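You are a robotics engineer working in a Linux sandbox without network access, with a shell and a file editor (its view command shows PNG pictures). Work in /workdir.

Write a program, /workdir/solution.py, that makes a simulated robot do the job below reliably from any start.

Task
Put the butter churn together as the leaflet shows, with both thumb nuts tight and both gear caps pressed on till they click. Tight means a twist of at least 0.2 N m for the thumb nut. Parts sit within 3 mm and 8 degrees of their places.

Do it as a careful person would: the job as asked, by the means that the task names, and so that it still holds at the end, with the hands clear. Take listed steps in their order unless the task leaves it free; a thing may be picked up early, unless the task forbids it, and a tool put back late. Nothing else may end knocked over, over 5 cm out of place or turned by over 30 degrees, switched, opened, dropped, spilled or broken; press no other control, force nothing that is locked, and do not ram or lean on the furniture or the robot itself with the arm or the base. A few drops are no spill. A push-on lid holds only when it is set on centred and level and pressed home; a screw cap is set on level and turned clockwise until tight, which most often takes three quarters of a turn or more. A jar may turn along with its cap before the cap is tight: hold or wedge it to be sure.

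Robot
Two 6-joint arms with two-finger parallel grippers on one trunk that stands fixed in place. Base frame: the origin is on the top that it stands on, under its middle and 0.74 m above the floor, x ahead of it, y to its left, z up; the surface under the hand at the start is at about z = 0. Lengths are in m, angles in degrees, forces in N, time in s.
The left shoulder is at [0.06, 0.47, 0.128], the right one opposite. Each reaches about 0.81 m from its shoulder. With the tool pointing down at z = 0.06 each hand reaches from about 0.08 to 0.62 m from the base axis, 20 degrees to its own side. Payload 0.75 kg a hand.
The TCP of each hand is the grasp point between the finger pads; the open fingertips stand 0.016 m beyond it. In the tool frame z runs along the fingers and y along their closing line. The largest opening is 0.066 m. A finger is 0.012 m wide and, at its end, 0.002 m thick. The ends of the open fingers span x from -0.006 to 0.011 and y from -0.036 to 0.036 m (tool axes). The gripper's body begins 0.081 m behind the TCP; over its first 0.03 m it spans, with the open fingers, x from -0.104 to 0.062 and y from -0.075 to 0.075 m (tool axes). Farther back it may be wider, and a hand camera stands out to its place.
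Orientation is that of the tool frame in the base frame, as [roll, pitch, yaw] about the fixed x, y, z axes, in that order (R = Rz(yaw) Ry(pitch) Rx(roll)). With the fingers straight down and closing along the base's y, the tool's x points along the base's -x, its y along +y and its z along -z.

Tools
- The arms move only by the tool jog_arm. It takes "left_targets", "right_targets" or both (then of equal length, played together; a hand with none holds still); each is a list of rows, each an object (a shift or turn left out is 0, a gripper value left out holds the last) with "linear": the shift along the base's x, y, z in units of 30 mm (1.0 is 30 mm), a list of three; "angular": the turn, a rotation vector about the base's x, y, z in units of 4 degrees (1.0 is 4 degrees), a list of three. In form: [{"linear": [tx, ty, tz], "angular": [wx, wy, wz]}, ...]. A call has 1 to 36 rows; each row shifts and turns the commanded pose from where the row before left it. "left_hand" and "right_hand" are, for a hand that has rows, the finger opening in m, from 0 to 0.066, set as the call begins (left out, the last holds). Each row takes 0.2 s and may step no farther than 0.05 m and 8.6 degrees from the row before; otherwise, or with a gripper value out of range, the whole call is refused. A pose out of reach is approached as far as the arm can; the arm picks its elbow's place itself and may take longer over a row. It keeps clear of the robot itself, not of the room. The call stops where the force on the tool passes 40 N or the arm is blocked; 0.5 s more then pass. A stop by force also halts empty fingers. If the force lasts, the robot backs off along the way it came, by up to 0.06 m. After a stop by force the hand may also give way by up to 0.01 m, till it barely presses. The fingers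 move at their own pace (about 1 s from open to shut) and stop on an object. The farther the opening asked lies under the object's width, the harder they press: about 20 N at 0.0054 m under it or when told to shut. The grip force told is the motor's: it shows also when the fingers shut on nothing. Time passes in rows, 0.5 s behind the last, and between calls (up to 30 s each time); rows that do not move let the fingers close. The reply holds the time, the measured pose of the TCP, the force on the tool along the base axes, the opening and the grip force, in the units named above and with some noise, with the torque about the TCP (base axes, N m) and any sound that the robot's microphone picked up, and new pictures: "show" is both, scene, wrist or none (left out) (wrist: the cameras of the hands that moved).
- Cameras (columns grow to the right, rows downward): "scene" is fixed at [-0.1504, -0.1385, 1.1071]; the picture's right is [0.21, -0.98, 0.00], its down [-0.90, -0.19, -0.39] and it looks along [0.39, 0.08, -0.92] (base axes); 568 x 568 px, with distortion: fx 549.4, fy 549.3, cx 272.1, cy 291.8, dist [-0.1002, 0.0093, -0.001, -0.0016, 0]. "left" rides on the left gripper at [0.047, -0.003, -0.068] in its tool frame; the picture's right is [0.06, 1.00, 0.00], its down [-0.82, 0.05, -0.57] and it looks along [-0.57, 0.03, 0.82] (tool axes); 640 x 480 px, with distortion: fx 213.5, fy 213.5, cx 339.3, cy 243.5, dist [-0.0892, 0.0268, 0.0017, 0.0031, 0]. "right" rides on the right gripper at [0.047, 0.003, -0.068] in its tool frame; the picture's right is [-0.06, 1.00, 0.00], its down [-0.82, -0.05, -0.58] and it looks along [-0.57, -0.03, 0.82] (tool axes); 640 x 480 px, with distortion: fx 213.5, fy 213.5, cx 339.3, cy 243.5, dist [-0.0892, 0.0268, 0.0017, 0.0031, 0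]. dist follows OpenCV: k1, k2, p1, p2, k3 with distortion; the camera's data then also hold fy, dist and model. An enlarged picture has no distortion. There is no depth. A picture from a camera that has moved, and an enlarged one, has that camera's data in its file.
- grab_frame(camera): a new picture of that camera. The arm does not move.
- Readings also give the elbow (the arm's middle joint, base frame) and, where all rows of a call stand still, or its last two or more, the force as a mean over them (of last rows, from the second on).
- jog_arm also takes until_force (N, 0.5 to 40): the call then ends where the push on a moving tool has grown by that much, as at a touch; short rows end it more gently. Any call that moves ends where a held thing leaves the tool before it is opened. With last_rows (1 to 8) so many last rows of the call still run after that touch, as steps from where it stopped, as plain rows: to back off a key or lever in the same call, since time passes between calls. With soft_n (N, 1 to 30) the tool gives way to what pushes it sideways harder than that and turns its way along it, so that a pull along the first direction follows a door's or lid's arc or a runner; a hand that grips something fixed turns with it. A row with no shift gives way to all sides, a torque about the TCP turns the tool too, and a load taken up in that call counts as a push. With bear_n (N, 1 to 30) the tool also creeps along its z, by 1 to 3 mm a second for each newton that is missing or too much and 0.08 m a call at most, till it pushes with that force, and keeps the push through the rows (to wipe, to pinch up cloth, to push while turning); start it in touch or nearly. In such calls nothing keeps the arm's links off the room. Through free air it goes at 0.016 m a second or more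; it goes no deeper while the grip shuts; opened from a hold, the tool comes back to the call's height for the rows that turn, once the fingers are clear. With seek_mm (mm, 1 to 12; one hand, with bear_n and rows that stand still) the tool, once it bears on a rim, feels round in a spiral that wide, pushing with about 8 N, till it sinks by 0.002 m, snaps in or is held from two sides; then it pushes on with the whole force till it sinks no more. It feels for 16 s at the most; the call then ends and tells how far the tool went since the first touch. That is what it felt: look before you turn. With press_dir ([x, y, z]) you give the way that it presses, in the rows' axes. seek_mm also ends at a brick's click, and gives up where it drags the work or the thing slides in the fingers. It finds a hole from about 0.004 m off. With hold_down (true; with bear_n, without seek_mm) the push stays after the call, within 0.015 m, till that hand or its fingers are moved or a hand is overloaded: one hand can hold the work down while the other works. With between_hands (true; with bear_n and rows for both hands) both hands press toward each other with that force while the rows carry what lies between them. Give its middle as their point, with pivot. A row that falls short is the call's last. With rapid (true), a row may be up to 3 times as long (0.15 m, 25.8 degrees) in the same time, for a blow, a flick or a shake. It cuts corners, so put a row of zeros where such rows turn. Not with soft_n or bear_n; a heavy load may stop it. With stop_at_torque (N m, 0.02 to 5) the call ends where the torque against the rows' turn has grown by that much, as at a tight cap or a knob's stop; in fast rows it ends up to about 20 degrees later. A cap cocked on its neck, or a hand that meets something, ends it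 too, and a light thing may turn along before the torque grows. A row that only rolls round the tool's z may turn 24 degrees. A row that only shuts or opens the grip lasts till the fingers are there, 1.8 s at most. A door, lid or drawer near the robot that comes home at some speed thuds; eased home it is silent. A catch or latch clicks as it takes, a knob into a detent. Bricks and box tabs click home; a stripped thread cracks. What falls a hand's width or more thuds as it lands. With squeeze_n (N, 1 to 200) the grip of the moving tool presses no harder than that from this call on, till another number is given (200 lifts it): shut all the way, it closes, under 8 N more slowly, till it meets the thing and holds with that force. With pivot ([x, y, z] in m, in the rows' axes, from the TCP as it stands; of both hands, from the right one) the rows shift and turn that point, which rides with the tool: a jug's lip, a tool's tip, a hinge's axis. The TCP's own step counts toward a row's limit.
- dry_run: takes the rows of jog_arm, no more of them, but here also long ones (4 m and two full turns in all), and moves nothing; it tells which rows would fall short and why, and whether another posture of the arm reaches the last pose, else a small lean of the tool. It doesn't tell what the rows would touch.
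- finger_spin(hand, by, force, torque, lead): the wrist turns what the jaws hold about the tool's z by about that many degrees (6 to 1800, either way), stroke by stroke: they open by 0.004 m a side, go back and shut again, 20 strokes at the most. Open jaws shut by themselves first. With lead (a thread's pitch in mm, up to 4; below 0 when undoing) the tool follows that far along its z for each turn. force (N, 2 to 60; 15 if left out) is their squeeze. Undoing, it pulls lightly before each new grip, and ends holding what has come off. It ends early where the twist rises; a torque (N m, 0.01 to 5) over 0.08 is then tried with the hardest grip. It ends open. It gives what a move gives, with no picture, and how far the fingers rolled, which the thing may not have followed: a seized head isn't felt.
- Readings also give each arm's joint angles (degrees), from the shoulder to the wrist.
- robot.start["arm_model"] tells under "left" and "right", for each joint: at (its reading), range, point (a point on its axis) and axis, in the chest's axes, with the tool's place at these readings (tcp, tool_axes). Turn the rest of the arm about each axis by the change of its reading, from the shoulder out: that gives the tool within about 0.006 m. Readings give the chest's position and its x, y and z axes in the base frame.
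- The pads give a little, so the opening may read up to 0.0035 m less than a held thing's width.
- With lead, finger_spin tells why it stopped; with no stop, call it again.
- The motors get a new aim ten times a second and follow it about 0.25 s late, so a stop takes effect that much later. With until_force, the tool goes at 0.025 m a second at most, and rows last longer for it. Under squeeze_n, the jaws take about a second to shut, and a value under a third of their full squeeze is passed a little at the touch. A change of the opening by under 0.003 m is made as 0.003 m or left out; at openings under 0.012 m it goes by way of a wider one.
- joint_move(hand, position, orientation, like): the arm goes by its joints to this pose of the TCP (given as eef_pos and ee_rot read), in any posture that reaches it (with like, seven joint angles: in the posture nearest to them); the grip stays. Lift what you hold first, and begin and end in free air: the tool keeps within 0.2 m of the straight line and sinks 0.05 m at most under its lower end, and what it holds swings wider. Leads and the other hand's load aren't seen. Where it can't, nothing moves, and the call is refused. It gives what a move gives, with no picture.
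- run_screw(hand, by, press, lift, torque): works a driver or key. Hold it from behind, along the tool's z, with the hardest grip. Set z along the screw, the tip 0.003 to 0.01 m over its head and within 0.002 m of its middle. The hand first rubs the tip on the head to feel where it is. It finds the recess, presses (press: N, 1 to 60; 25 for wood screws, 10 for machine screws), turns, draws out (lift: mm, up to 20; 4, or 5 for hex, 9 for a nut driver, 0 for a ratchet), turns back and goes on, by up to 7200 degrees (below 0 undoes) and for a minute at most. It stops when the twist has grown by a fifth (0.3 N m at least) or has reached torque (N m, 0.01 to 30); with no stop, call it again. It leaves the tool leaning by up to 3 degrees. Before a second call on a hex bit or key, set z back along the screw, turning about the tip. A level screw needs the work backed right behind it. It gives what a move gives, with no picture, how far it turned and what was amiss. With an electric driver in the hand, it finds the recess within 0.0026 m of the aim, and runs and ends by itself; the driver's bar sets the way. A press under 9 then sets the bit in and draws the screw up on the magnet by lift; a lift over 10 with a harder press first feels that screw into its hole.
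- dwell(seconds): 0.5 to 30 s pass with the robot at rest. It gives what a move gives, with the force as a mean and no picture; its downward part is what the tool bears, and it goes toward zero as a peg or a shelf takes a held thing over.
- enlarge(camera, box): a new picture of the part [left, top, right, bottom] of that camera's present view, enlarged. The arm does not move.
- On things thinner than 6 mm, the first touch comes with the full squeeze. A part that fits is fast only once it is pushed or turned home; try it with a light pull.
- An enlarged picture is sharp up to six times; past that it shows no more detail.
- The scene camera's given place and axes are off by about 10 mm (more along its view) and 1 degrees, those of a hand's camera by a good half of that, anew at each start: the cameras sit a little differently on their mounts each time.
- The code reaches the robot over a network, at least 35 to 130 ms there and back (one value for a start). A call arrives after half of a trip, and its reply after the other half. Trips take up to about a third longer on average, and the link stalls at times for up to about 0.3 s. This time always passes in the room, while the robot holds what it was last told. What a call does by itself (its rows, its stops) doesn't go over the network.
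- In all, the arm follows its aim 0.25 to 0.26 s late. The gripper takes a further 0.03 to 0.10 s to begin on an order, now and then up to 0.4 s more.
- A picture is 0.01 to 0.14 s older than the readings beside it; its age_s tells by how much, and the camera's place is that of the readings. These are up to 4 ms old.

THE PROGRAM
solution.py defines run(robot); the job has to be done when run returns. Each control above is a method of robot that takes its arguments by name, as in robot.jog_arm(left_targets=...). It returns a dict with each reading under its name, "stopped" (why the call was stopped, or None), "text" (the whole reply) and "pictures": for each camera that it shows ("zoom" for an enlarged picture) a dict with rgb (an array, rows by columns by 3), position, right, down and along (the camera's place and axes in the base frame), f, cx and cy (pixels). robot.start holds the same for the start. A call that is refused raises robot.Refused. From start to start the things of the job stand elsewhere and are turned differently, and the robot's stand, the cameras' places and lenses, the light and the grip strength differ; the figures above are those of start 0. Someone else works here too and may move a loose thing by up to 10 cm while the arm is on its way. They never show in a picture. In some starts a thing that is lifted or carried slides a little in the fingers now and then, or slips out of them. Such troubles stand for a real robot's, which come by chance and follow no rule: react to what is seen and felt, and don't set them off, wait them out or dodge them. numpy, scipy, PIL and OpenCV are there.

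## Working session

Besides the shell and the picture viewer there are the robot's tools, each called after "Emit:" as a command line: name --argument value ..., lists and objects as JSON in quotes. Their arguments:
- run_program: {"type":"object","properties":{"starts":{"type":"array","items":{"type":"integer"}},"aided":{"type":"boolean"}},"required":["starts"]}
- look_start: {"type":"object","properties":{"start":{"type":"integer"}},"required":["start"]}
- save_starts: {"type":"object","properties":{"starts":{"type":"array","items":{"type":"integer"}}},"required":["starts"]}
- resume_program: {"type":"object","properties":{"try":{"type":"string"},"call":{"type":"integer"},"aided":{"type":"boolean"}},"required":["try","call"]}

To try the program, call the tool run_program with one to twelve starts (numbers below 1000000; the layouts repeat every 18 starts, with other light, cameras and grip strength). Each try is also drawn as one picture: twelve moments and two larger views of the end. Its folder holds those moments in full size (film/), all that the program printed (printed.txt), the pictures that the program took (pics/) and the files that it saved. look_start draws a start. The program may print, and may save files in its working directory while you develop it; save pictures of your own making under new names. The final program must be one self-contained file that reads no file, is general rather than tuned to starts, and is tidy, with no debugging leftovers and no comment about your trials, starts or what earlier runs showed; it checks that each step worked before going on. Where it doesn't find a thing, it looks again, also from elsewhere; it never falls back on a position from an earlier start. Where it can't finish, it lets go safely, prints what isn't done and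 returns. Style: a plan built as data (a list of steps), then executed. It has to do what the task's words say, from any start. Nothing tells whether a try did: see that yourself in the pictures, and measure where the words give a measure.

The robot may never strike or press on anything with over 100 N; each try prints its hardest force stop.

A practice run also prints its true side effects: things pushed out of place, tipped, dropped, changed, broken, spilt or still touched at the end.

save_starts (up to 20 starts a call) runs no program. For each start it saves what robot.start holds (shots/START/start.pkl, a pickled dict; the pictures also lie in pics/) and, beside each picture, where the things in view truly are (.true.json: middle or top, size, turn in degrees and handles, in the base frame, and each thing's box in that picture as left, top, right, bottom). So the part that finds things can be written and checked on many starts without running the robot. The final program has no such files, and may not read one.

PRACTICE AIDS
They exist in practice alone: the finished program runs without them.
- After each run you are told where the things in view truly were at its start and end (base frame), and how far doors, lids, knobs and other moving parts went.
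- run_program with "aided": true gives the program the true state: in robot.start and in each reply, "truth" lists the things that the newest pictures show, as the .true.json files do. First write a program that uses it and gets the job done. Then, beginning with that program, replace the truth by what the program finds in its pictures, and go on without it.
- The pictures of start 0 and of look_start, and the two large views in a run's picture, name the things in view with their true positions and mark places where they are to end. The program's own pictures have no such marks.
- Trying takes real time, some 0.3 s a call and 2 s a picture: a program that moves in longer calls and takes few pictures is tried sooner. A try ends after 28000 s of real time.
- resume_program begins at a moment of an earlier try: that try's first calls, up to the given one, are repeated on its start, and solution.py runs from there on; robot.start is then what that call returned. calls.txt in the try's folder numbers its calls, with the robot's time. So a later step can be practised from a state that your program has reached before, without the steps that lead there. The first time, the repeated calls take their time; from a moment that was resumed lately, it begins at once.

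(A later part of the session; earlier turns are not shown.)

```bash
cd /workdir && ls src tools dev && wc -l src/* && cat src/00_head.py src/10_shape.py src/20_view.py
```

```text
dev:
base0.py
common.py
e1.py
e2.py
e3.py
e4.py
e5.py
e6.py
e7.py
e8.py
e9.py
full.py
harness.py
parts.py
short.py
watch.py

src:
00_head.py
10_shape.py
20_view.py
30_parts.py
40_arm.py
50_calibrate.py
60_scene.py
70_measure.py
72_search.py
75_ways.py
80_hands.py
85_steps.py
90_job.py

tools:
b1.py
build.py
bundle.py
det.py
ed.py
fake.py
lg.sh
lib.py
loose.py
mock.py
models0.py
mont.py
pairs.py
par.sh
plans.py
plot.py
raw.py
replay.py
surv.py
   107 src/00_head.py
   184 src/10_shape.py
   211 src/20_view.py
   172 src/30_parts.py
   268 src/40_arm.py
   110 src/50_calibrate.py
   143 src/60_scene.py
   207 src/70_measure.py
   216 src/72_search.py
   147 src/75_ways.py
   166 src/80_hands.py
   228 src/85_steps.py
    81 src/90_job.py
  2240 total
"""Assembles the butter churn as its leaflet shows.

Lengths are in mm and poses are 4 x 4 matrices. Every part has an edge model that is fitted to
enlarged pictures of the hand cameras: where it lies, how it sits in the fingers and whether it
has gone home. The job itself is the list PLAN at the end of the file.
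"""
from contextlib import suppress
from copy import copy
from dataclasses import dataclass
from functools import lru_cache
from itertools import combinations, islice, product

import cv2
import numpy as np
from scipy.spatial import ConvexHull
from scipy.spatial.transform import Rotation

cv2.setNumThreads(1)


class Setback(Exception):
    """Something did not go as planned, and the step has to be begun anew."""


class Lost(Setback):
    """A thing is not where it was thought to be, so the table has to be searched again."""


# ---------------------------------------------------------------- poses

X, Y, Z = np.eye(3)


def unit(v):
    v = np.asarray(v, float)
    return v / np.maximum(np.linalg.norm(v, axis=-1, keepdims=True), 1e-12)


def limited(v, length):
    return unit(v) * min(np.linalg.norm(v), length)


def rotation(vector):
    """The rotation matrix of a rotation vector in radians."""
    return cv2.Rodrigues(np.asarray(vector, float))[0]


def rotation_vector(matrix):
    return Rotation.from_matrix(matrix[:3, :3]).as_rotvec()


def pose(position=(0, 0, 0), axes=None):
    result = np.eye(4)
    result[:3, 3] = position
    if axes is not None:
        result[:3, :3] = axes[:3, :3]
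    return result


def shift(x=0.0, y=0.0, z=0.0):
    return pose((x, y, z))


def turn(axis, degrees):
    return pose(axes=rotation(unit(axis) * np.radians(degrees)))


def inverse(frame):
    return np.linalg.inv(frame)


def apply(frame, points):
    return np.asarray(points, float) @ frame[:3, :3].T + frame[:3, 3]


def moved(frame, step):
    """The frame after a step (shift, rotation vector) in its own axes."""
    return frame @ pose(step[:3], rotation(step[3:]))


def difference(frame, other):
    """The step in the frame's own axes that leads to the other frame."""
    relative = inverse(frame) @ other
    return np.r_[relative[:3, 3], rotation_vector(relative)]


def angle_between(a, b):
    return np.degrees(np.arccos(np.clip(unit(a) @ unit(b), -1, 1)))


def swing(a, b):
    """The smallest turn that takes direction a to direction b."""
    axis = np.cross(a, b)
    return turn(axis if np.linalg.norm(axis) > 1e-9 else X, angle_between(a, b))


def heading(frame):
    return np.degrees(np.arctan2(frame[1, 0] - frame[0, 1], frame[0, 0] + frame[1, 1]))


def wrapped(degrees, period=360.0):
    return (degrees + period / 2) % period - period / 2


def polar(radius, degrees):
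    angle = np.radians(degrees)
    return np.stack(np.broadcast_arrays(radius * np.cos(angle), radius * np.sin(angle)), -1)


# ---------------------------------------------------------------- edge models

class Shape:
    """A rigid thing: sample points on its edges, and the solids that may hide them.

    An edge sample holds the centre of its rounding, its tangent, the normals of its two faces,
    the radius of the rounding and a weight. A sample on a round flank has no face normals; the
    sign of its radius tells which of the two outlines it stands for.
    """

    def __init__(self, spacing):
        self.spacing = spacing
        self.edges = np.zeros((0, 14))
        self.tubes = []
        self.prisms = []

    def _add(self, points, tangents, first, second, radius, weight):
        points, tangents, first, second = np.broadcast_arrays(points, tangents, first, second)
        centres = points - radius * (first + second) / (1 + np.sum(first * second, 1))[:, None]
        rest = np.tile([radius, weight], (len(points), 1))
        if weight > 0:
            self.edges = np.vstack([self.edges, np.hstack([centres, tangents, first, second, rest])])

    def _stations(self, length, least=1):
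        count = max(least, int(round(length / self.spacing)))
        return (np.arange(count)[:, None] + 0.5) / count

    def turned(self, outer, inner=(), at=(0, 0), weight=1.0, solid=True):
        """A body of revolution from the bottom up: rows of radius, height[, rounding[, weight]]."""
        outer, inner = ([tuple(row) + (0.0, 1.0)[len(row) - 2:] for row in rows] for rows in (outer, inner))
        core = inner[::-1] or [(0, outer[-1][1], 0, 0), (0, outer[0][1], 0, 0)]
        profile = np.array(outer + core, float)
        sides = np.roll(profile[:, :2], -1, 0) - profile[:, :2]
        normals = unit(sides[:, ::-1] * [1, -1])
        centre = np.r_[at, 0.0]
        for i, (radius, height, rounding, share) in enumerate(profile):
            around = 360 * self._stations(2 * np.pi * radius, 16)[:, 0]
            out = np.c_[polar(1, around), 0 * around]
            first, second = (out * n[0] + Z * n[1] for n in (normals[i - 1], normals[i]))
            self._add(centre + radius * out + height * Z, np.cross(Z, out), first, second, rounding, share * weight)
        for (r0, z0, *_), (r1, z1, *_) in zip(outer, outer[1:]):
            if z1 - z0 > 2.5 and abs(r1 - r0) < 0.2 * (z1 - z0):
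                along = 0.1 + 0.8 * self._stations(z1 - z0, 2)
                for radius in (r0 + r1) / 2 * np.array([1, -1]):
                    self._add(centre + (z0 + along * (z1 - z0)) * Z, Z, 0 * Z, 0 * Z, radius, weight)
        levels = np.unique(profile[:, 1]) if solid else []
        for z0, z1 in zip(levels, levels[1:]):
            ends = [z0 + 1e-6, z1 - 1e-6]
            outside, bore = (np.interp(ends, *np.array(rows)[:, 1::-1].T) for rows in (outer, core[::-1]))
            self.tubes.append((*at, z0, z1, outside.min(), bore.max()))
        return self

    def prism(self, loops, z0, z1, rounding=0.0, weight=1.0, upright=True, foot=0.5, gap=()):
        """Outlines drawn up from z0 to z1: the outer one counter-clockwise, holes clockwise. A gap
        is a hole without edges of its own."""
        walls = [np.c_[gap, np.roll(gap, -1, 0) - gap]] if len(gap) else []
        for loop in loops:
            start = np.c_[loop, np.zeros(len(loop))]
            sides = np.roll(start, -1, 0) - start
            normals = unit(np.cross(sides, Z))
            walls.append(np.c_[start[:, :2], sides[:, :2]])
            for i, (corner, side, normal) in enumerate(zip(start, sides, normals)):
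                length = np.linalg.norm(side)
                along = corner + side * (0.5 + (self._stations(length) - 0.5) * (1 - 2 * rounding / length))
                self._add(along + z1 * Z, unit(side), normal, Z, rounding, weight)
                self._add(along + z0 * Z, unit(side), normal, -Z, rounding, weight * foot)
                if upright and np.cross(normals[i - 1], normal)[2] > 0.5:
                    heights = z0 + (0.1 + 0.8 * self._stations(z1 - z0)) * (z1 - z0)
                    self._add(corner + heights * Z, Z, normals[i - 1], normal, rounding, weight)
        self.prisms.append((np.vstack(walls), z0, z1, rounding))
        return self

    def wire(self, corners):
        """A line of edges that always shows as an outline."""
        for start, end in zip(np.array(corners[:-1], float), np.array(corners[1:], float)):
            along = 0.05 + 0.9 * self._stations(np.linalg.norm(end - start))
            self._add(start + along * (end - start), unit(end - start), 0 * Z, 0 * Z, 1e-6, 1.0)
        return self

    def joined(self, other, place=np.eye(4), weight=1.0):
        """This shape together with another that stands upright at the given place."""
        both = Shape(self.spacing)
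        edges = other.edges.copy()
        edges[:, :12] = (edges[:, :12].reshape(-1, 3) @ place[:3, :3].T).reshape(-1, 12)
        edges[:, :3] += place[:3, 3]
        edges[:, 13] *= weight
        flat, (dx, dy, dz) = place[:2, :2], place[:3, 3]
        both.edges = np.vstack([self.edges, edges[edges[:, 13] > 0]])
        both.tubes = self.tubes + [(*(flat @ [x, y] + [dx, dy]), z0 + dz, z1 + dz, radius, bore)
                                   for x, y, z0, z1, radius, bore in other.tubes]
        both.prisms = self.prisms + [(np.c_[w[:, :2] @ flat.T + [dx, dy], w[:, 2:] @ flat.T], z0 + dz, z1 + dz, r)
                                     for w, z0, z1, r in other.prisms]
        return both

    def balls(self):
        """Points with radii that stand for the thing when it is an obstacle."""
        slim = self.edges[np.abs(self.edges[:, 12]) < 14]
        _, chosen = np.unique(np.round(slim[:, :3] / 3), axis=0, return_index=True)
        return np.c_[slim[chosen, :3], np.abs(slim[chosen, 12])]

    def hides(self, points, eye):
        """Which of the points lie behind or in a solid, seen from the eye (own frame)."""
        hidden = np.zeros(len(points), bool)
        rays = eye - points
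        climb = np.where(np.abs(rays[:, 2]) < 1e-6, 1e-6, rays[:, 2])

        def within(z0, z1):
            ends = np.clip(np.sort((np.array([[z0], [z1]]) - points[:, 2]) / climb, 0), 0, 1)
            which = np.flatnonzero((ends[1] > ends[0]) & ~hidden)
            first, last = (points[which, :2] + end[which, None] * rays[which, :2] for end in ends)
            return which, first, last - first

        for x, y, z0, z1, radius, bore in self.tubes:
            which, start, run = within(z0, z1)
            start = start - [x, y]
            share = np.clip(-np.sum(start * run, 1) / (np.sum(run * run, 1) + 1e-12), 0, 1)
            nearest = np.linalg.norm(start + share[:, None] * run, axis=1)
            farthest = np.maximum(np.linalg.norm(start, axis=1), np.linalg.norm(start + run, axis=1))
            hidden[which] = (nearest < radius) & (farthest > bore)
        for walls, z0, z1, _ in self.prisms:
            which, start, run = within(z0, z1)
            run = run + 1e-6
            dx, dy = walls[:, 0] - start[:, :1], walls[:, 1] - start[:, 1:]
            across = run[:, :1] * walls[:, 3] - run[:, 1:] * walls[:, 2] + 1e-15
            on_ray = (dx * walls[:, 3] - dy * walls[:, 2]) / across
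            on_wall = (dx * run[:, 1:] - dy * run[:, :1]) / across
            crossing = (on_wall >= 0) & (on_wall < 1) & (on_ray > 0)
            hidden[which] = (crossing & (on_ray < 1)).any(1) | (crossing.sum(1) % 2 == 1)
        return hidden

    def outline(self, eye):
        """The edges that show from the eye: points, tangents, outward normals, weights, and
        whether each is a silhouette."""
        centre, tangent, first, second = (self.edges[:, i:i + 3] for i in (0, 3, 6, 9))
        radius, weight = self.edges[:, 12:].T
        sight = unit(centre - eye)
        side = unit(np.cross(tangent, sight))
        middle = first + second
        flank = ~middle.any(1)
        facing = np.c_[np.sum(first * sight, 1), np.sum(second * sight, 1)] < 0
        contour = flank | (facing[:, 0] != facing[:, 1])
        side *= np.where(flank, np.sign(radius), np.sign(np.sum(side * middle, 1)))[:, None]
        outward = np.where(contour[:, None], side, unit(middle))
        points = centre + np.abs(radius)[:, None] * outward
        weight = weight * np.where(contour, 1.0, np.where(radius > 0.45, 0.15, 0.6))
        shown = np.flatnonzero((flank | facing.any(1)) & (np.abs(np.sum(tangent * sight, 1)) < 0.98))
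        clear = points + outward * np.where(flank, 0.2, 0.2 + 0.45 * radius)[:, None]
        shown = shown[~self.hides(clear[shown], eye)]
        return points[shown], tangent[shown], outward[shown], weight[shown], contour[shown]


def rectangle(length, width):
    return np.array([[1, -1], [1, 1], [-1, 1], [-1, -1]]) * [length / 2, width / 2]


def toothed(count, tooth):
    """The outline of a gear; a half tooth is given from the root up as radius and half width."""
    radius, half = np.array(tooth, float).T
    spread = np.degrees(np.arcsin(half / radius))
    angles = np.arange(count)[:, None] * 360 / count + np.r_[-spread, spread[::-1]]
    return polar(np.r_[radius, radius[::-1]], angles).reshape(-1, 2)


class Hull:
    """The convex solid round some points."""

    def __init__(self, corners):
        self.corners = np.array(list(corners), float)
        self.planes = np.unique(ConvexHull(self.corners).equations.round(6), axis=0)

    def depths(self, points):
        return points @ self.planes[:, :3].T + self.planes[:, 3]

    def distance(self, points):
        return self.depths(points).max(1)

    def hides(self, points, eye):
        here, there = self.depths(points) - 0.4, self.depths(eye) - 0.4
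        crossing = here / (here - there + 1e-12)
        enters = np.where(here > 0, np.where(there > 0, 2, crossing), 0).max(1)
        leaves = np.where(there > 0, np.where(here > 0, -1, crossing), 1).min(1)
        return enters < leaves


# ---------------------------------------------------------------- pictures and fitting

@dataclass(eq=False)
class Image:
    rgb: np.ndarray

    @lru_cache(maxsize=8)
    def blurred(self, sigma):
        return cv2.GaussianBlur(self.rgb.astype(np.float32), (0, 0), sigma)

    @lru_cache(maxsize=3)
    def edge_layers(self, pitch):
        """For eight directions: how clearly the thinned image has an edge across it nearby."""
        image = self.blurred(0.8 * pitch)[::pitch, ::pitch]
        level = np.linalg.norm(image, axis=2) + 40
        du, dv = (cv2.Sobel(image, cv2.CV_32F, *order, scale=0.25) for order in ((1, 0), (0, 1)))
        uu, vv, uv = (np.sum(a * b, 2) / level ** 2 for a, b in ((du, du), (dv, dv), (du, dv)))
        power = uu + vv
        clarity = power / (power + 0.06 ** 2)
        layers = (clarity * ((c * c * uu + 2 * c * s * uv + s * s * vv) / (power + 1e-9)) ** 4
                  for c, s in polar(1, np.arange(8) * 22.5).astype(np.float32))
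        return [cv2.GaussianBlur(layer, (0, 0), 0.8) - 0.5 * cv2.blur(layer, (15, 15)) for layer in layers]


class View:
    """One picture with its lens; `frame` is the camera's pose."""

    def __init__(self, picture, frame=None):
        self.image = Image(picture["rgb"])
        self.height, self.width = picture["rgb"].shape[:2]
        self.focal = np.array([picture["f"], picture.get("fy", picture["f"])])
        self.centre = np.array([picture["cx"], picture["cy"]])
        self.distortion = np.array(picture.get("dist", np.zeros(5)), float)
        axes = np.c_[picture["right"], picture["down"], picture["along"]]
        self.frame = frame if frame is not None else pose(
            np.array(picture["position"]) * 1000, Rotation.from_matrix(axes).as_matrix())
        self.free = np.ones((self.height, self.width), np.uint8)
        self.screens = []

    def cover(self, hulls, frame):
        """Marks what those solids hide."""
        for hull in hulls:
            corners = apply(frame, hull.corners)
            points = (corners[:, None] + np.linspace(0, 1, 12)[:, None, None, None] * (corners - corners[:, None])).reshape(-1, 3)
            pixels = self.project(points[unit(points - self.eye) @ self.frame[:3, 2] > 0.35])
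            outline = cv2.convexHull(np.clip(pixels, -3000, 3000).astype(np.int32))
            cv2.fillConvexPoly(self.free, outline, 0)
            cv2.polylines(self.free, [outline], True, 0, 5)

    @property
    def eye(self):
        return self.frame[:3, 3]

    def shifted(self, way):
        result = copy(self)
        result.frame = pose(way) @ self.frame
        return result

    def project(self, points):
        local = (np.asarray(points, float) - self.eye) @ self.frame[:3, :3]
        x, y = np.moveaxis(local[..., :2] / np.maximum(local[..., 2:], 1e-3), -1, 0)
        if self.distortion.any():
            k1, k2, p1, p2, k3 = self.distortion
            square = np.minimum(x * x + y * y, 8.0)
            gain = 1 + square * (k1 + square * (k2 + square * k3))
            x, y = (x * gain + 2 * p1 * x * y + p2 * (square + 2 * x * x),
                    y * gain + 2 * p2 * x * y + p1 * (square + 2 * y * y))
        return np.stack([x, y], -1) * self.focal + self.centre

    def rays(self, pixels):
        flat = ((np.asarray(pixels, float) - self.centre) / self.focal).reshape(-1, 1, 2)
        if self.distortion.any():
            flat = cv2.undistortPointsIter(flat, np.eye(3), self.distortion, None, None, (3, 30, 1e-7))
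        return unit(np.c_[flat[:, 0], np.ones(len(flat))]) @ self.frame[:3, :3].T

    def on_level(self, pixel, height):
        ray = self.rays(pixel)[0]
        return self.eye + ray * (height - self.eye[2]) / ray[2]

    def shows(self, points):
        pixels = self.project(points).round()
        inside = np.all((pixels > 3) & (pixels < np.array([self.width, self.height]) - 4), -1)
        inside &= unit(points - self.eye) @ self.frame[:3, 2] > 0.4
        columns, rows = (pixels * inside[:, None]).astype(int).T
        return inside & (self.free[rows, columns] > 0)

    def colours(self, pixels, sigma=1.0):
        grid = np.asarray(pixels, np.float32)
        found = cv2.remap(self.image.blurred(sigma), grid.reshape(len(grid), -1, 2), None, cv2.INTER_LINEAR,
                          borderMode=cv2.BORDER_REPLICATE)
        return found.reshape(grid.shape[:-1] + (3,))

    def scale(self, point):
        """Pixels for each mm at that point."""
        ray = unit(point - self.eye)
        return np.linalg.norm(self.project(point + unit(np.cross(ray, self.frame[:3, 1]))) - self.project(point))


class Trace:
    """The model's edges in one view, and the picture's edges that lie beside them."""

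    def __init__(self, view, shape, place, screens=(), limit=500):
        self.view = view
        points, tangents, outward, weight, contour = shape.outline(apply(inverse(place), view.eye))
        world = apply(place, points)
        keep = np.flatnonzero(view.shows(world))
        for screen, frame in (*view.screens, *screens):
            back = inverse(frame)
            keep = keep[~screen.hides(apply(back, world[keep]), apply(back, view.eye))]
        if len(keep) > limit:
            keep = keep[np.linspace(0, len(keep) - 1, limit).astype(int)]
        self.points, self.weight, self.contour = points[keep], weight[keep], contour[keep]
        self.pixels = view.project(world[keep])
        self.along = unit(view.project(apply(place, self.points + 0.1 * tangents[keep])) - self.pixels)
        self.normals = self.along[:, ::-1] * [1, -1]
        out = view.project(apply(place, self.points + 0.1 * outward[keep])) - self.pixels
        self.normals *= np.where(np.sum(out * self.normals, 1) < 0, -1, 1)[:, None]
        self.offsets = self.strength = None

    def search(self, reach):
        """Finds the steps in colour across each edge, up to `reach` pixels to both sides."""
        pitch = max(1, int(reach / 7))
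        stations = np.arange(-int(reach / pitch) - 2, int(reach / pitch) + 3) * pitch
        line = self.pixels[:, None] + stations[:, None] * self.normals[:, None]
        sigma = 0.8 * min(pitch, 3)
        profile = sum(self.view.colours(line + k * pitch * self.along[:, None], sigma) for k in (-1.5, 0, 1.5)) / 3
        slope = np.linalg.norm(profile[:, 2:] - profile[:, :-2], axis=2)
        before, here, after = slope[:, :-2], slope[:, 1:-1], slope[:, 2:]
        peak = (here > before) & (here >= after)
        self.offsets = stations[2:-2] + pitch * peak * (after - before) / (2 * (2 * here - before - after) + 1e-6)
        contrast = here / (np.linalg.norm(profile[:, 2:-2], axis=2) + 40)
        self.strength = peak * contrast ** 2 / (contrast ** 2 + 0.05 ** 2) * (0.75 + 0.25 * np.minimum(contrast / 0.3, 1))
        return self

    def pulls(self, place, width):
        """For each sample: how far the picture's edge lies off it, and how surely."""
        drift = np.sum((self.view.project(apply(place, self.points)) - self.pixels) * self.normals, 1)
        gaps = self.offsets - drift[:, None]
        votes = self.strength * np.exp(-0.5 * (gaps / width) ** 2)
        total = votes.sum(1)
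        return np.sum(votes * gaps, 1) / (total + 1e-9), total / (total + 0.15), votes.max(1)

    def jacobian(self, place):
        base = self.view.project(apply(place, self.points))
        slopes = np.stack([np.sum((self.view.project(apply(place, self.points + 0.01 * axis)) - base)
                                  * self.normals, 1) * 100 for axis in (X, Y, Z)], 1)
        return np.c_[slopes, np.cross(self.points, slopes)]


@dataclass
class Fit:
    place: np.ndarray
    score: float
    count: float
    information: np.ndarray


def firmness(across, along, tilt, spin):
    """The information matrix of a guess that is good to so many mm and degrees (own axes)."""
    return np.diag(np.r_[across, across, along, np.radians([tilt, tilt, spin])] ** -2.0)


def fit(views, shape, place, prior, reaches=(14, 7, 4, 3), screens=(), anchor=None):
    """Moves the shape till its edges lie on those of the pictures."""
    anchor = place if anchor is None else anchor
    score, count, information = 0.0, 0.0, np.zeros((6, 6))
    for reach in reaches:
        traces = [Trace(view, shape, place, screens) for view in views]
        traces = [trace.search(reach) for trace in traces if len(trace.points)]
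        if not traces:
            return Fit(place, 0.0, 0.0, np.zeros((6, 6)))
        slopes = np.vstack([trace.jacobian(place) for trace in traces])
        weight = np.concatenate([trace.weight for trace in traces])
        for width in reach * np.array([0.5, 0.45, 0.4, 0.35, 0.3]):
            gaps, trust, best = np.hstack([trace.pulls(place, width) for trace in traces])
            weighted = slopes.T * weight * trust / (4 * width ** 2)
            information = weighted @ slopes
            step = np.linalg.solve(information + prior, weighted @ gaps + prior @ difference(place, anchor))
            place = moved(place, step)
        count = weight.sum()
        score = weight @ best / count
    return Fit(place, score, count, information)


def slide(view, shape, place, reach, screens=(), keep=1):
    """Tries the shape at all shifts across the line of sight, up to `reach` mm; gives the best
    places, each with its score."""
    trace = Trace(view, shape, place, screens, limit=160)
    if len(trace.points) < 8:
        return []
    middle = apply(place, trace.points.mean(0))
    scale = view.scale(middle)
    pitch = int(np.clip(round(np.ptp(trace.pixels, axis=0).max() / 60), 1, 4))
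    span = int(min(reach * scale, 250) / pitch) + 1
    layers = view.image.edge_layers(pitch)
    total = np.zeros((2 * span + 1, 2 * span + 1), np.float32)
    kinds = np.round(np.arctan2(trace.normals[:, 1], trace.normals[:, 0]) / np.pi * len(layers)).astype(int)
    for (u, v), kind, weight in zip(np.round(trace.pixels / pitch).astype(int), kinds, trace.weight):
        top, left = max(span - v, 0), max(span - u, 0)
        patch = layers[kind % len(layers)][v - span + top:v + span + 1, u - span + left:u + span + 1]
        total[top:top + patch.shape[0], left:left + patch.shape[1]] += weight * patch
    total /= trace.weight.sum()
    rows, columns = np.nonzero(total == cv2.dilate(total, np.ones((7, 7))))
    found = []
    for i in np.argsort(-total[rows, columns])[:keep]:
        ray = view.rays(view.project(middle) + (np.array([columns[i], rows[i]]) - span) * pitch)[0]
        offset = view.eye + ray * np.linalg.norm(middle - view.eye) - middle
        found.append((float(total[rows[i], columns[i]]), pose(offset) @ place))
    return found
```

```bash
cd /workdir && cat src/30_parts.py src/40_arm.py
```

```text
# ---------------------------------------------------------------- the gripper and the things

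FINGER_EDGE = [(15.19, 14.67, -14), (9.15, 1.49, 16), (9.15, -0.08, 16), (-0.85, -0.08, 16), (-11.43, 2.89, -14)]
FINGER = [(16, (-0.85, 9.15), (-0.08, 1.49)), (-14, (-11.43, 15.19), (2.89, 14.67)), (-36, (-20, 20), (5, 25)),
          (-50, (-28, 30), (6, 29)), (-78, (-28, 30), (6, 29))]
GRIPPER_BODY = [Hull([*product((-24, 24), (-77, 77), [-76]), *product((-35, 35), (-77, 77), [-100, -114])]),
                Hull(product((24, 64), (-13, 13), (-100, -68))),
                Hull(product((-118, -35), (-24, 24), (-148, -99))),
                Hull(product((-38, 38), (-38, 38), (-225, -112)))]
PAD, FINGERTIP = np.array([3, 0, 13]), np.array([4.15, 0, 16])
ARM_LINK = Hull(product((-20, 320), (-35, 35), (-35, 35)))


def finger_points(points, opening):
    return [(np.array(points) + Y * opening / 2) * [1, side, 1] for side in (1, -1)]


@lru_cache(maxsize=None)
def fingers(opening):
    levels = [list(product(xs, ys, [z])) for z, xs, ys in FINGER]
    return [Hull(points) for part in (levels[:3], levels[2:]) for points in finger_points(sum(part, []), opening)]


def finger_edges(opening):
    left, right = finger_points(FINGER_EDGE, opening)
    return Shape(1.0).wire(left).wire(right)


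BOARD_HEIGHT = 12.0
BOARD_SIZES = {"dasher board": (260, 240), "lid board": (260, 280)}
BOARDS = {name: Shape(5).prism([rectangle(*size)], 0, BOARD_HEIGHT, 2) for name, size in BOARD_SIZES.items()}
HOLDER, HOLDER_FLOOR = (-85, 75), 16.0
HOLDER_SHAPE = Shape(3).turned([(16, BOARD_HEIGHT), (16, 36)], [(5, HOLDER_FLOOR), (5, 36)], at=HOLDER)

PLATE_SIZE, PLATE_TOP, BEARING_TOP, JAR_TOP, STUD_TOP, POST_SPAN = (200, 140), 17.5, 46.0, 120.0, 145.0, 78.0
LID_LEVEL, LID_THICKNESS, AXLE, BOSS_TOP = 121.5, 6.7, (0, 55), 15.2


def stand_shape():
    bearing = Shape(1.5).turned([(12, 24, 0, 0.3), (12, BEARING_TOP, 0.5)], [(4.8, 24), (4.8, BEARING_TOP - 2.6), (7.4, BEARING_TOP)])
    post = Shape(2).turned([(9, PLATE_TOP), (9, 22), (5.4, 22), (5.4, JAR_TOP - 1), (2.8, JAR_TOP - 1), (2.8, STUD_TOP, 0.8)])
    jar = Shape(5).turned([(59.8, PLATE_TOP), (59.8, JAR_TOP)], [(56.7, 22), (56.7, JAR_TOP)], solid=False)
    return (Shape(5).prism([rectangle(*PLATE_SIZE)], 0, PLATE_TOP, 2.5).joined(bearing, weight=2).joined(jar, weight=0.4)
            .joined(post, shift(POST_SPAN)).joined(post, shift(-POST_SPAN)))


def shaft_shape():
    return (Shape(1.5).turned([(4, 0, 1.5), (4, 20), (10.5, 20), (10.5, 24)]).prism([rectangle(7.9, 7.9)], 24, 85)
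            .turned([(4, 85), (4, 108.6, 0.5)]).prism([rectangle(5.3, 5.3)], 108.6, 122).turned([(2.2, 122), (2.2, 130, 1.5)]))


def paddle_shape():
    shape = Shape(2.5).prism([polar(12.1, np.arange(24) * 15), rectangle(8.7, 8.7)[::-1]], 0, 22)
    for quarter in range(4):
        shape = shape.joined(Shape(2.5).prism([rectangle(38, 7) + [27, 0]], 0, 22, 1), turn(Z, 90 * quarter))
    return shape


def spacer_shape():
    return Shape(1.5).turned([(11.4, 0, 0, 0), (12, 0.6), (12, 13.4), (11.4, 14, 0, 0.3)], [(6.2, 0), (6.2, 13), (7.2, 14)])


def lid_shape():
    top = LID_THICKNESS
    shape = Shape(3).turned([(63, 0), (63, top, 0.7)], [(8.5, 0), (8.5, top - 0.8), (9.3, top)])
    for x in (POST_SPAN, -POST_SPAN):
        ear = Shape(2).turned([(13.5, 0), (13.5, top, 0.5)], [(3.7, 0), (3.7, top - 1), (4.7, top)], at=(x, 0))
        shape = shape.joined(ear.prism([rectangle(14, 23) + [x - np.sign(x) * 14, 0]], 0, top - 0.3))
    knob = Shape(2).turned([(10, top), (10, top + 8, 0, 0), (11, top + 8, 0, 0), (11, 29.5, 3)], at=(0, -40))
    axle = Shape(1).turned([(8, top), (8, BOSS_TOP), (4.9, BOSS_TOP), (4.9, 28, 1), (2.2, 28), (2.2, 36, 1)], at=AXLE)
    return shape.joined(knob).joined(axle)


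def nut_shape():
    body, face = (polar(np.tile([radius, radius - 0.85], 24), np.arange(48) * 7.5) for radius in (13.6, 13.05))
    return (Shape(1.5).prism([body], 4.2, 13.35, upright=False, weight=0.7, gap=rectangle(10, 10))
            .prism([face], 13.35, 14, upright=False, foot=0, gap=rectangle(10, 10))
            .turned([(8.5, 0, 0.5), (8.5, 4.2, 0, 0), (7.5, 4.2, 0, 0), (7.5, 14, 0, 0)], [(3.45, 0), (3.45, 13), (4.45, 14)]))


def bushing_shape():
    return Shape(1.5).turned([(8, 0, 0.5), (8, 8.5, 0, 0), (12.5, 8.5), (12.5, 15.5), (12, 16, 0, 0.3)],
                             [(4.3, 0), (4.3, 15.3), (5, 16)])


def wheel_shape():
    teeth = toothed(32, [(37.2, 1.97), (40, 1.66), (42.35, 0.65)])
    disc = Shape(2.5).prism([teeth, polar(5.3, -np.arange(24) * 15)], 0, 12, upright=False)
    handle = Shape(2).turned([(5.5, 12), (5.5, 17, 0, 0), (8.5, 20, 2), (9.1, 46, 4)], at=(27.5, 0))
    return handle.joined(disc, turn(Z, 360 / 64))


def gear_shape():
    teeth = toothed(12, [(12.2, 1.93), (15.08, 1.54), (17.27, 0.62)])
    return Shape(1.5).prism([teeth, rectangle(5.94, 5.94)[::-1]], 0, 12, upright=False)


def gear_hole_shape():
    shape = Shape(0.5).prism([rectangle(24, 24), rectangle(5.94, 5.94)[::-1]], 0, 12, upright=False)
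    shape.edges = shape.edges[np.linalg.norm(shape.edges[:, :2], axis=1) < 6]
    return shape


def cap_shape():
    groove = [(8.35, 8.45, 0, 0.6), (8.1, 8.7, 0, 0), (8.35, 8.95, 0, 0.6)]
    bore = [(3.5, 0, 0, 0.5), (2.3, 1), (2.3, 9, 0, 0), (0, 9, 0, 0), (0, 14, 0, 0)]
    return Shape(1.0).turned([(8.35, 0, 0.5), *groove, (8.35, 11), (4.9, 14)], bore)


@dataclass(eq=False)
class Kind:
    """A kind of part, with its origin under its middle.

    It fits the same after a turn by `period` degrees (0: any turn), its finest pattern repeats after
    `ripple` degrees, and it may be found tipped by up to `tumble` degrees (90: both faces are alike).
    It is pinched at `grip`, where it is `width` wide, from one of the `azimuths`, and it goes on
    its guide by its `holes`.
    """

    name: str
    shape: Shape
    hue: str = "wood"
    period: float = 0
    ripple: float = 0
    tumble: float = 180
    grip: tuple = (0, 0, 7)
    width: float = 0
    azimuths: tuple = tuple(range(0, 360, 15))
    holes: tuple = ((0, 0),)

    def __post_init__(self):
        self.balls = self.shape.balls()
        rims = self.shape.edges[self.shape.edges[:, 6:12].any(1)]
        points, roundings = rims[:, :3], rims[:, 12:13]
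        self.height = np.max(points[:, 2:] + roundings)
        self.radius = np.linalg.norm(points[:, :2], axis=1).max()
        self.middle = self.height / 2 * Z
        self.size = np.hypot(self.radius, self.height / 2)
        directions = unit(list(product((-2, -1, 0, 1, 2), (-2, -1, 0, 1, 2), (-2, 0, 2))))
        farthest = np.argmax(points @ directions.T + roundings, 0)
        self.hull = Hull(points[farthest] + roundings[farthest] * directions)

    def turned(self, axes):
        """The part after that turn about its middle."""
        return pose(self.middle) @ axes @ pose(-self.middle)

    def alike(self, place, reference):
        """Of the places that look the same as that one, the nearest to the reference."""
        if self.tumble == 90 and place[:3, 2] @ reference[:3, 2] < 0:
            place = place @ self.turned(turn(X, 180))
        spin, step = heading(inverse(place) @ reference), self.period or self.ripple
        return place @ turn(Z, step * round(spin / step) if step else spin)


STAND = Kind("stand", stand_shape(), period=180, ripple=180)
STAND.balls = np.vstack([STAND.balls, [(*polar(58.3, angle), z, 2) for angle in range(0, 360, 8) for z in (45, 70, 95)]])
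SHAFT = Kind("shaft", shaft_shape(), period=90, ripple=90, grip=(0, 0, 102), width=8)
PADDLE = Kind("paddle", paddle_shape(), period=90, ripple=90, tumble=90, grip=(0, 0, 17), width=24.2, azimuths=(45, 135, 225, 315))
SPACER = Kind("spacer", spacer_shape(), "blue", tumble=90, width=24)
LID = Kind("lid", lid_shape(), "red", period=360, ripple=360, tumble=20, grip=(0, -40, 18), width=22,
           azimuths=(240, 255, 270, 285, 300), holes=((POST_SPAN, 0), (-POST_SPAN, 0)))
NUT = Kind("thumb nut", nut_shape(), "brass", ripple=15, grip=(0, 0, 6), width=26.5)
BUSHING = Kind("bushing", bushing_shape(), "white", grip=(0, 0, 13), width=25)
WHEEL = Kind("crank wheel", wheel_shape(), "white", period=360, ripple=11.25, tumble=20, grip=(27.5, 0, 30), width=18,
             azimuths=tuple(range(-90, 105, 15)))
GEAR = Kind("small gear", gear_shape(), "brass", period=90, ripple=30, tumble=90, grip=(0, 0, 6.5), width=33.5,
            azimuths=tuple(range(15, 360, 30)))
CAP = Kind("gear cap", cap_shape(), "green", grip=(0, 0, 6.5), width=16.7)
GEAR_HOLE = gear_hole_shape()
LOOKALIKES = (NUT, GEAR, BUSHING)


# ---------------------------------------------------------------- arms

class Linkage:
    """An arm's geometry. Its six angles, in degrees, are waist, shoulder and elbow, then roll,
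    pitch and spin of the wrist; all are zero when the arm points straight ahead."""

    TOOL = pose(axes=np.array([[0, 0, 1.0], [0, 1, 0], [-1, 0, 0]]))

    def __init__(self, model, chest_height):
        points = np.array(model["point"]) * 1000
        tcp = np.array(model["tcp"]) * 1000
        self.shoulder = points[1] + chest_height * Z
        self.upper, self.fore, self.hand = np.linalg.norm(np.diff([*points[[1, 3, 5]], tcp], axis=0), axis=1)
        start = self.angles(pose(tcp + chest_height * Z, np.array(model["tool_axes"]).T))
        real = [0, 1, 3, 4, 5, 6]
        self.limits = np.array(model["range"])[real]
        self.limits[1:3] += (start - np.array(model["at"])[real])[1:3, None]
        self.limits[4, 1] -= 5

    def frames(self, angles):
        """The frames of upper arm, forearm and tool."""
        upper = pose(self.shoulder) @ turn(Z, angles[0]) @ turn(Y, angles[1])
        fore = upper @ shift(x=self.upper) @ turn(Y, angles[2]) @ turn(X, angles[3])
        wrist = fore @ shift(x=self.fore) @ turn(Y, angles[4]) @ turn(X, angles[5])
        return upper, fore, wrist @ shift(x=self.hand) @ self.TOOL

    def tool(self, angles):
        return self.frames(angles)[2]

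    def angles(self, tool):
        x, y, z = tool[:3, 3] - self.hand * tool[:3, 2] - self.shoulder
        bend = np.arccos(np.clip((x * x + y * y + z * z - self.upper ** 2 - self.fore ** 2)
                                 / (2 * self.upper * self.fore), -1, 1))
        rise = np.arctan2(z, np.hypot(x, y)) + np.arctan2(self.fore * np.sin(bend), self.upper + self.fore * np.cos(bend))
        waist = np.arctan2(y, x)
        rest = (rotation(waist * Z) @ rotation((bend - rise) * Y)).T @ tool[:3, :3] @ self.TOOL[:3, :3].T
        return np.degrees([waist, -rise, bend, np.arctan2(rest[1, 0], -rest[2, 0]),
                           np.arccos(np.clip(rest[0, 0], -1, 1)), np.arctan2(rest[0, 1], rest[0, 2])])

    def slack(self, angles):
        """How many degrees the arm is from a joint's end, from full stretch and from a straight wrist."""
        return min(np.min(angles - self.limits[:, 0]), np.min(self.limits[:, 1] - angles),
                   (angles[2] - 20) / 2, angles[4] - 12, 100 - abs(angles[3]))


class Arm:
    """One arm with its hand camera. Poses are true ones unless they are called readings; `aim` is
    the direction that the fingers are told to have."""

    SAG = 1.35

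    def __init__(self, robot, name):
        self.robot, self.name = robot, name
        self.linkage = Linkage(robot.start["arm_model"][name], round(1000 * robot.start["chest position"][2]))
        self.offsets = np.zeros(6)
        self.flange = np.eye(4)
        self.lens = View(robot.start["pictures"][name])
        self.note(robot.start)
        self.mount = self.told_mount = inverse(self.reading) @ self.lens.frame
        self.mount_score = 0.0
        self.aim = self.unsagged()
        self.jaws = self.opening
        self.load = None
        self.clicks = 0

    def note(self, reply):
        position, angles, force = (np.array(reply[f"{self.name}_{key}"]) for key in ("eef_pos", "ee_rot", "wrist_force"))
        self.reading = pose(1000 * position, Rotation.from_euler("xyz", angles, degrees=True).as_matrix())
        self.force = force
        self.opening = 1000 * reply[f"{self.name}_opening"]
        return reply

    def unsagged(self):
        """The direction that the fingers would have if the joints did not give under the arm's weight."""
        hinge = np.cross(Z, self.reading[:3, 3] - self.linkage.shoulder)
        return apply(turn(hinge, -self.SAG), self.reading[:3, 2])

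    def unload(self):
        if self.load:
            self.load.place = self.tool @ self.load.grip
            self.load.grip = self.load = None

    def true(self, reading):
        return self.linkage.tool(self.linkage.angles(reading) + self.offsets) @ self.flange

    def angles(self, tool):
        """The angles that the motors read when the tool truly is at that pose."""
        return self.linkage.angles(tool @ inverse(self.flange)) - self.offsets

    def told(self, tool):
        return self.linkage.tool(self.angles(tool))

    @property
    def tool(self):
        return self.true(self.reading)

    def slack(self, tool):
        return self.linkage.slack(self.angles(tool))

    def reaches(self, tool):
        """Whether the arm can take that pose; close to its own base the robot is asked, with a margin."""
        slack = self.slack(tool)
        if slack < 2 or self.angles(tool)[2] < 130:
            return slack >= 2
        inward = unit((self.linkage.shoulder - tool[:3, 3]) * [1, 1, 0])
        here, there = self.linkage.angles(self.reading), self.angles(pose(10 * inward - 6 * Z) @ tool)
        stops = [self.linkage.tool(here + share * (there - here)) for share in np.linspace(0, 1, 7)]
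        steps = [change(*pair) for pair in zip(stops, stops[1:])]
        return "fall short" not in self.robot.dry_run(**{f"{self.name}_targets": as_rows(steps)})["text"]

    def raised(self, tool, height, inward=0.0):
        """That pose at least so high, and drawn toward the shoulder as asked or as reach demands."""
        home = (self.linkage.shoulder - tool[:3, 3]) * [1, 1, 0]
        inward = min(inward, max(np.linalg.norm(home) - 220, 0))
        for extra in range(0, 200, 10):
            result = pose(max(height - tool[2, 3], 0) * Z + (inward + extra) * unit(home)) @ tool
            if self.slack(result) > min(3, self.slack(tool) - 0.01):
                return result
        return tool

    def sweep(self, first, last):
        """Joint angles from first to last, in steps that a row can take."""
        shares = np.linspace(0, 1, 7)
        tools = [self.linkage.tool(first + share * (last - first)) for share in shares]
        count = int(6 * max(max(gap(a, b) / 36, twist(a, b) / 7.5) for a, b in zip(tools, tools[1:]))) + 1
        return [first + (last - first) * (i + 1) / count for i in range(count)]

    def play(self, steps, jaws=None, **options):
        """Moves the command by the steps, one for each row: a shift and a rotation vector in base
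        axes. Tells whether the rows were ended by the twist that was asked for."""
        if jaws is not None:
            self.jaws = float(np.clip(jaws, 0, 66))
            options[f"{self.name}_hand"] = self.jaws / 1000
        for batch in np.split(np.array(steps), range(36, len(steps), 36)):
            reply = self.note(self.robot.jog_arm(**{f"{self.name}_targets": as_rows(batch)}, **options))
            self.clicks += "click" in reply["text"]
            if reply["stopped"] or "out of reach" in reply["text"]:
                return self.ended_early(reply["stopped"] or "")
            for step in batch:
                self.aim = rotation(step[3:]) @ self.aim
        return False

    def ended_early(self, reason):
        self.aim = self.unsagged()
        twisted, slipped = "the torque grew" in reason, "left the tool" in reason
        if slipped and self.load:
            self.unload()
            raise Lost(f"a part slipped out of the {self.name} hand")
        if reason and not twisted and not slipped:
            raise Setback(f"the {self.name} arm was stopped: {reason}")
        return twisted

    def follow(self, readings, jaws=None):
        self.play([change(*pair) for pair in zip([self.reading] + readings, readings)], jaws)

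    def go(self, goal, stride):
        """Moves straight toward the goal, by as much as the tool is short of it."""
        self.follow(between(self.reading, self.told(goal), stride))

    def nudge(self, way, spin=(0, 0, 0)):
        self.play([np.r_[limited(way, 40), limited(spin, np.radians(5))]])

    def relax(self):
        """Takes back the sideways pull that was needed to overcome the joints' friction."""
        self.nudge(limited(0.5 * self.force * [1, 1, 0], 3.5))

    def settle(self, goal, within):
        """Works the tool through the joints' friction to a goal close by."""
        for _ in range(8):
            if gap(self.tool, goal) > within:
                self.nudge(*np.split(0.8 * change(self.tool, goal), 2))
        self.relax()

    def back_off(self):
        """Takes a push away, till the tool begins to rise."""
        height = self.reading[2, 3]
        for _ in range(12):
            if self.reading[2, 3] < height + 3:
                self.nudge(10 * Z)

    @property
    def spin(self):
        return self.linkage.angles(self.reading)[5]

    def roll(self, degrees, stride, sinking=0.0, **options):
        """Turns the hand about its own axis, clockwise as seen from the wrist, and lowers it meanwhile."""
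        count = int(abs(degrees) / stride) + 1
        return self.play([np.r_[-sinking * Z, self.aim * np.radians(degrees)] / count] * count, **options)

    def hold(self, rows, **options):
        self.play(np.zeros((rows, 6)), **options)

    def grip(self, jaws):
        """Opens or shuts the fingers and waits for them."""
        self.hold(2 + int(abs(jaws - self.opening) / 15), jaws=jaws)

    def picture(self, around=None, radius=0.0):
        """A new picture, if asked enlarged to a ball round that point."""
        if around is None:
            picture = self.robot.grab_frame(camera=self.name)["pictures"][self.name]
        else:
            self.lens.frame = self.tool @ self.mount
            half = np.clip(radius * self.lens.scale(around), 40, 230) * np.array([4 / 3, 1])
            size = np.array([self.lens.width, self.lens.height])
            middle = np.clip(self.lens.project(around), half, size - half)
            box = np.r_[middle - half, middle + half].round().astype(int).tolist()
            picture = self.robot.enlarge(camera=self.name, box=box)["pictures"]["zoom"]
        view = View(picture)
        view.arm, view.reading = self, view.frame @ inverse(self.told_mount)
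        view.screens = self.screens(self.posed(view).tool)
        return view

    def survey_picture(self):
        """A new picture of the whole view, with the fingers marked on it."""
        view = self.picture()
        view.cover(fingers(round(self.opening)), view.tool)
        view.screens = view.screens[len(fingers(0)):]
        return view

    def screens(self, tool):
        """What rides with the hand and hides things from its camera."""
        load = [(self.load.kind.shape, tool @ self.load.grip)] if self.load else []
        return [(finger, tool) for finger in fingers(round(self.opening))] + load

    def foreseen(self, tool):
        """The camera's view from that pose, without a picture."""
        view = copy(self.lens)
        view.frame, view.screens = tool @ self.mount, self.screens(tool)
        return view

    def posed(self, view):
        view.tool = self.true(view.reading)
        view.frame = view.tool @ self.mount
        return view


def as_rows(steps):
    return [{"linear": (step[:3] / 30).tolist(), "angular": (np.degrees(step[3:]) / 4).tolist()} for step in np.array(steps)]


def gap(first, second):
    return np.linalg.norm(first[:3, 3] - second[:3, 3])


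def twist(first, second):
    """The angle of the turn from one pose to another."""
    return np.degrees(np.linalg.norm(change(first, second)[3:]))


def change(start, end):
    """The shift and the rotation vector, in base axes, from one pose to another."""
    return np.r_[end[:3, 3] - start[:3, 3], rotation_vector(end[:3, :3] @ start[:3, :3].T)]


def between(start, end, stride):
    """Poses along the straight way, the end included."""
    way, spin = np.split(change(start, end), 2)
    count = int(max(gap(start, end) / stride, twist(start, end) / 7)) + 1
    return [pose(start[:3, 3] + share * way, rotation(share * spin) @ start[:3, :3])
            for share in np.arange(1, count + 1) / count]


def upright(position, azimuth=0.0, lean=0.0):
    """A tool pose with the fingers down. The camera looks toward the azimuth; a lean tips the
    fingers that way too."""
    return pose(position) @ turn(Z, azimuth) @ turn(Y, 180 - lean)
```

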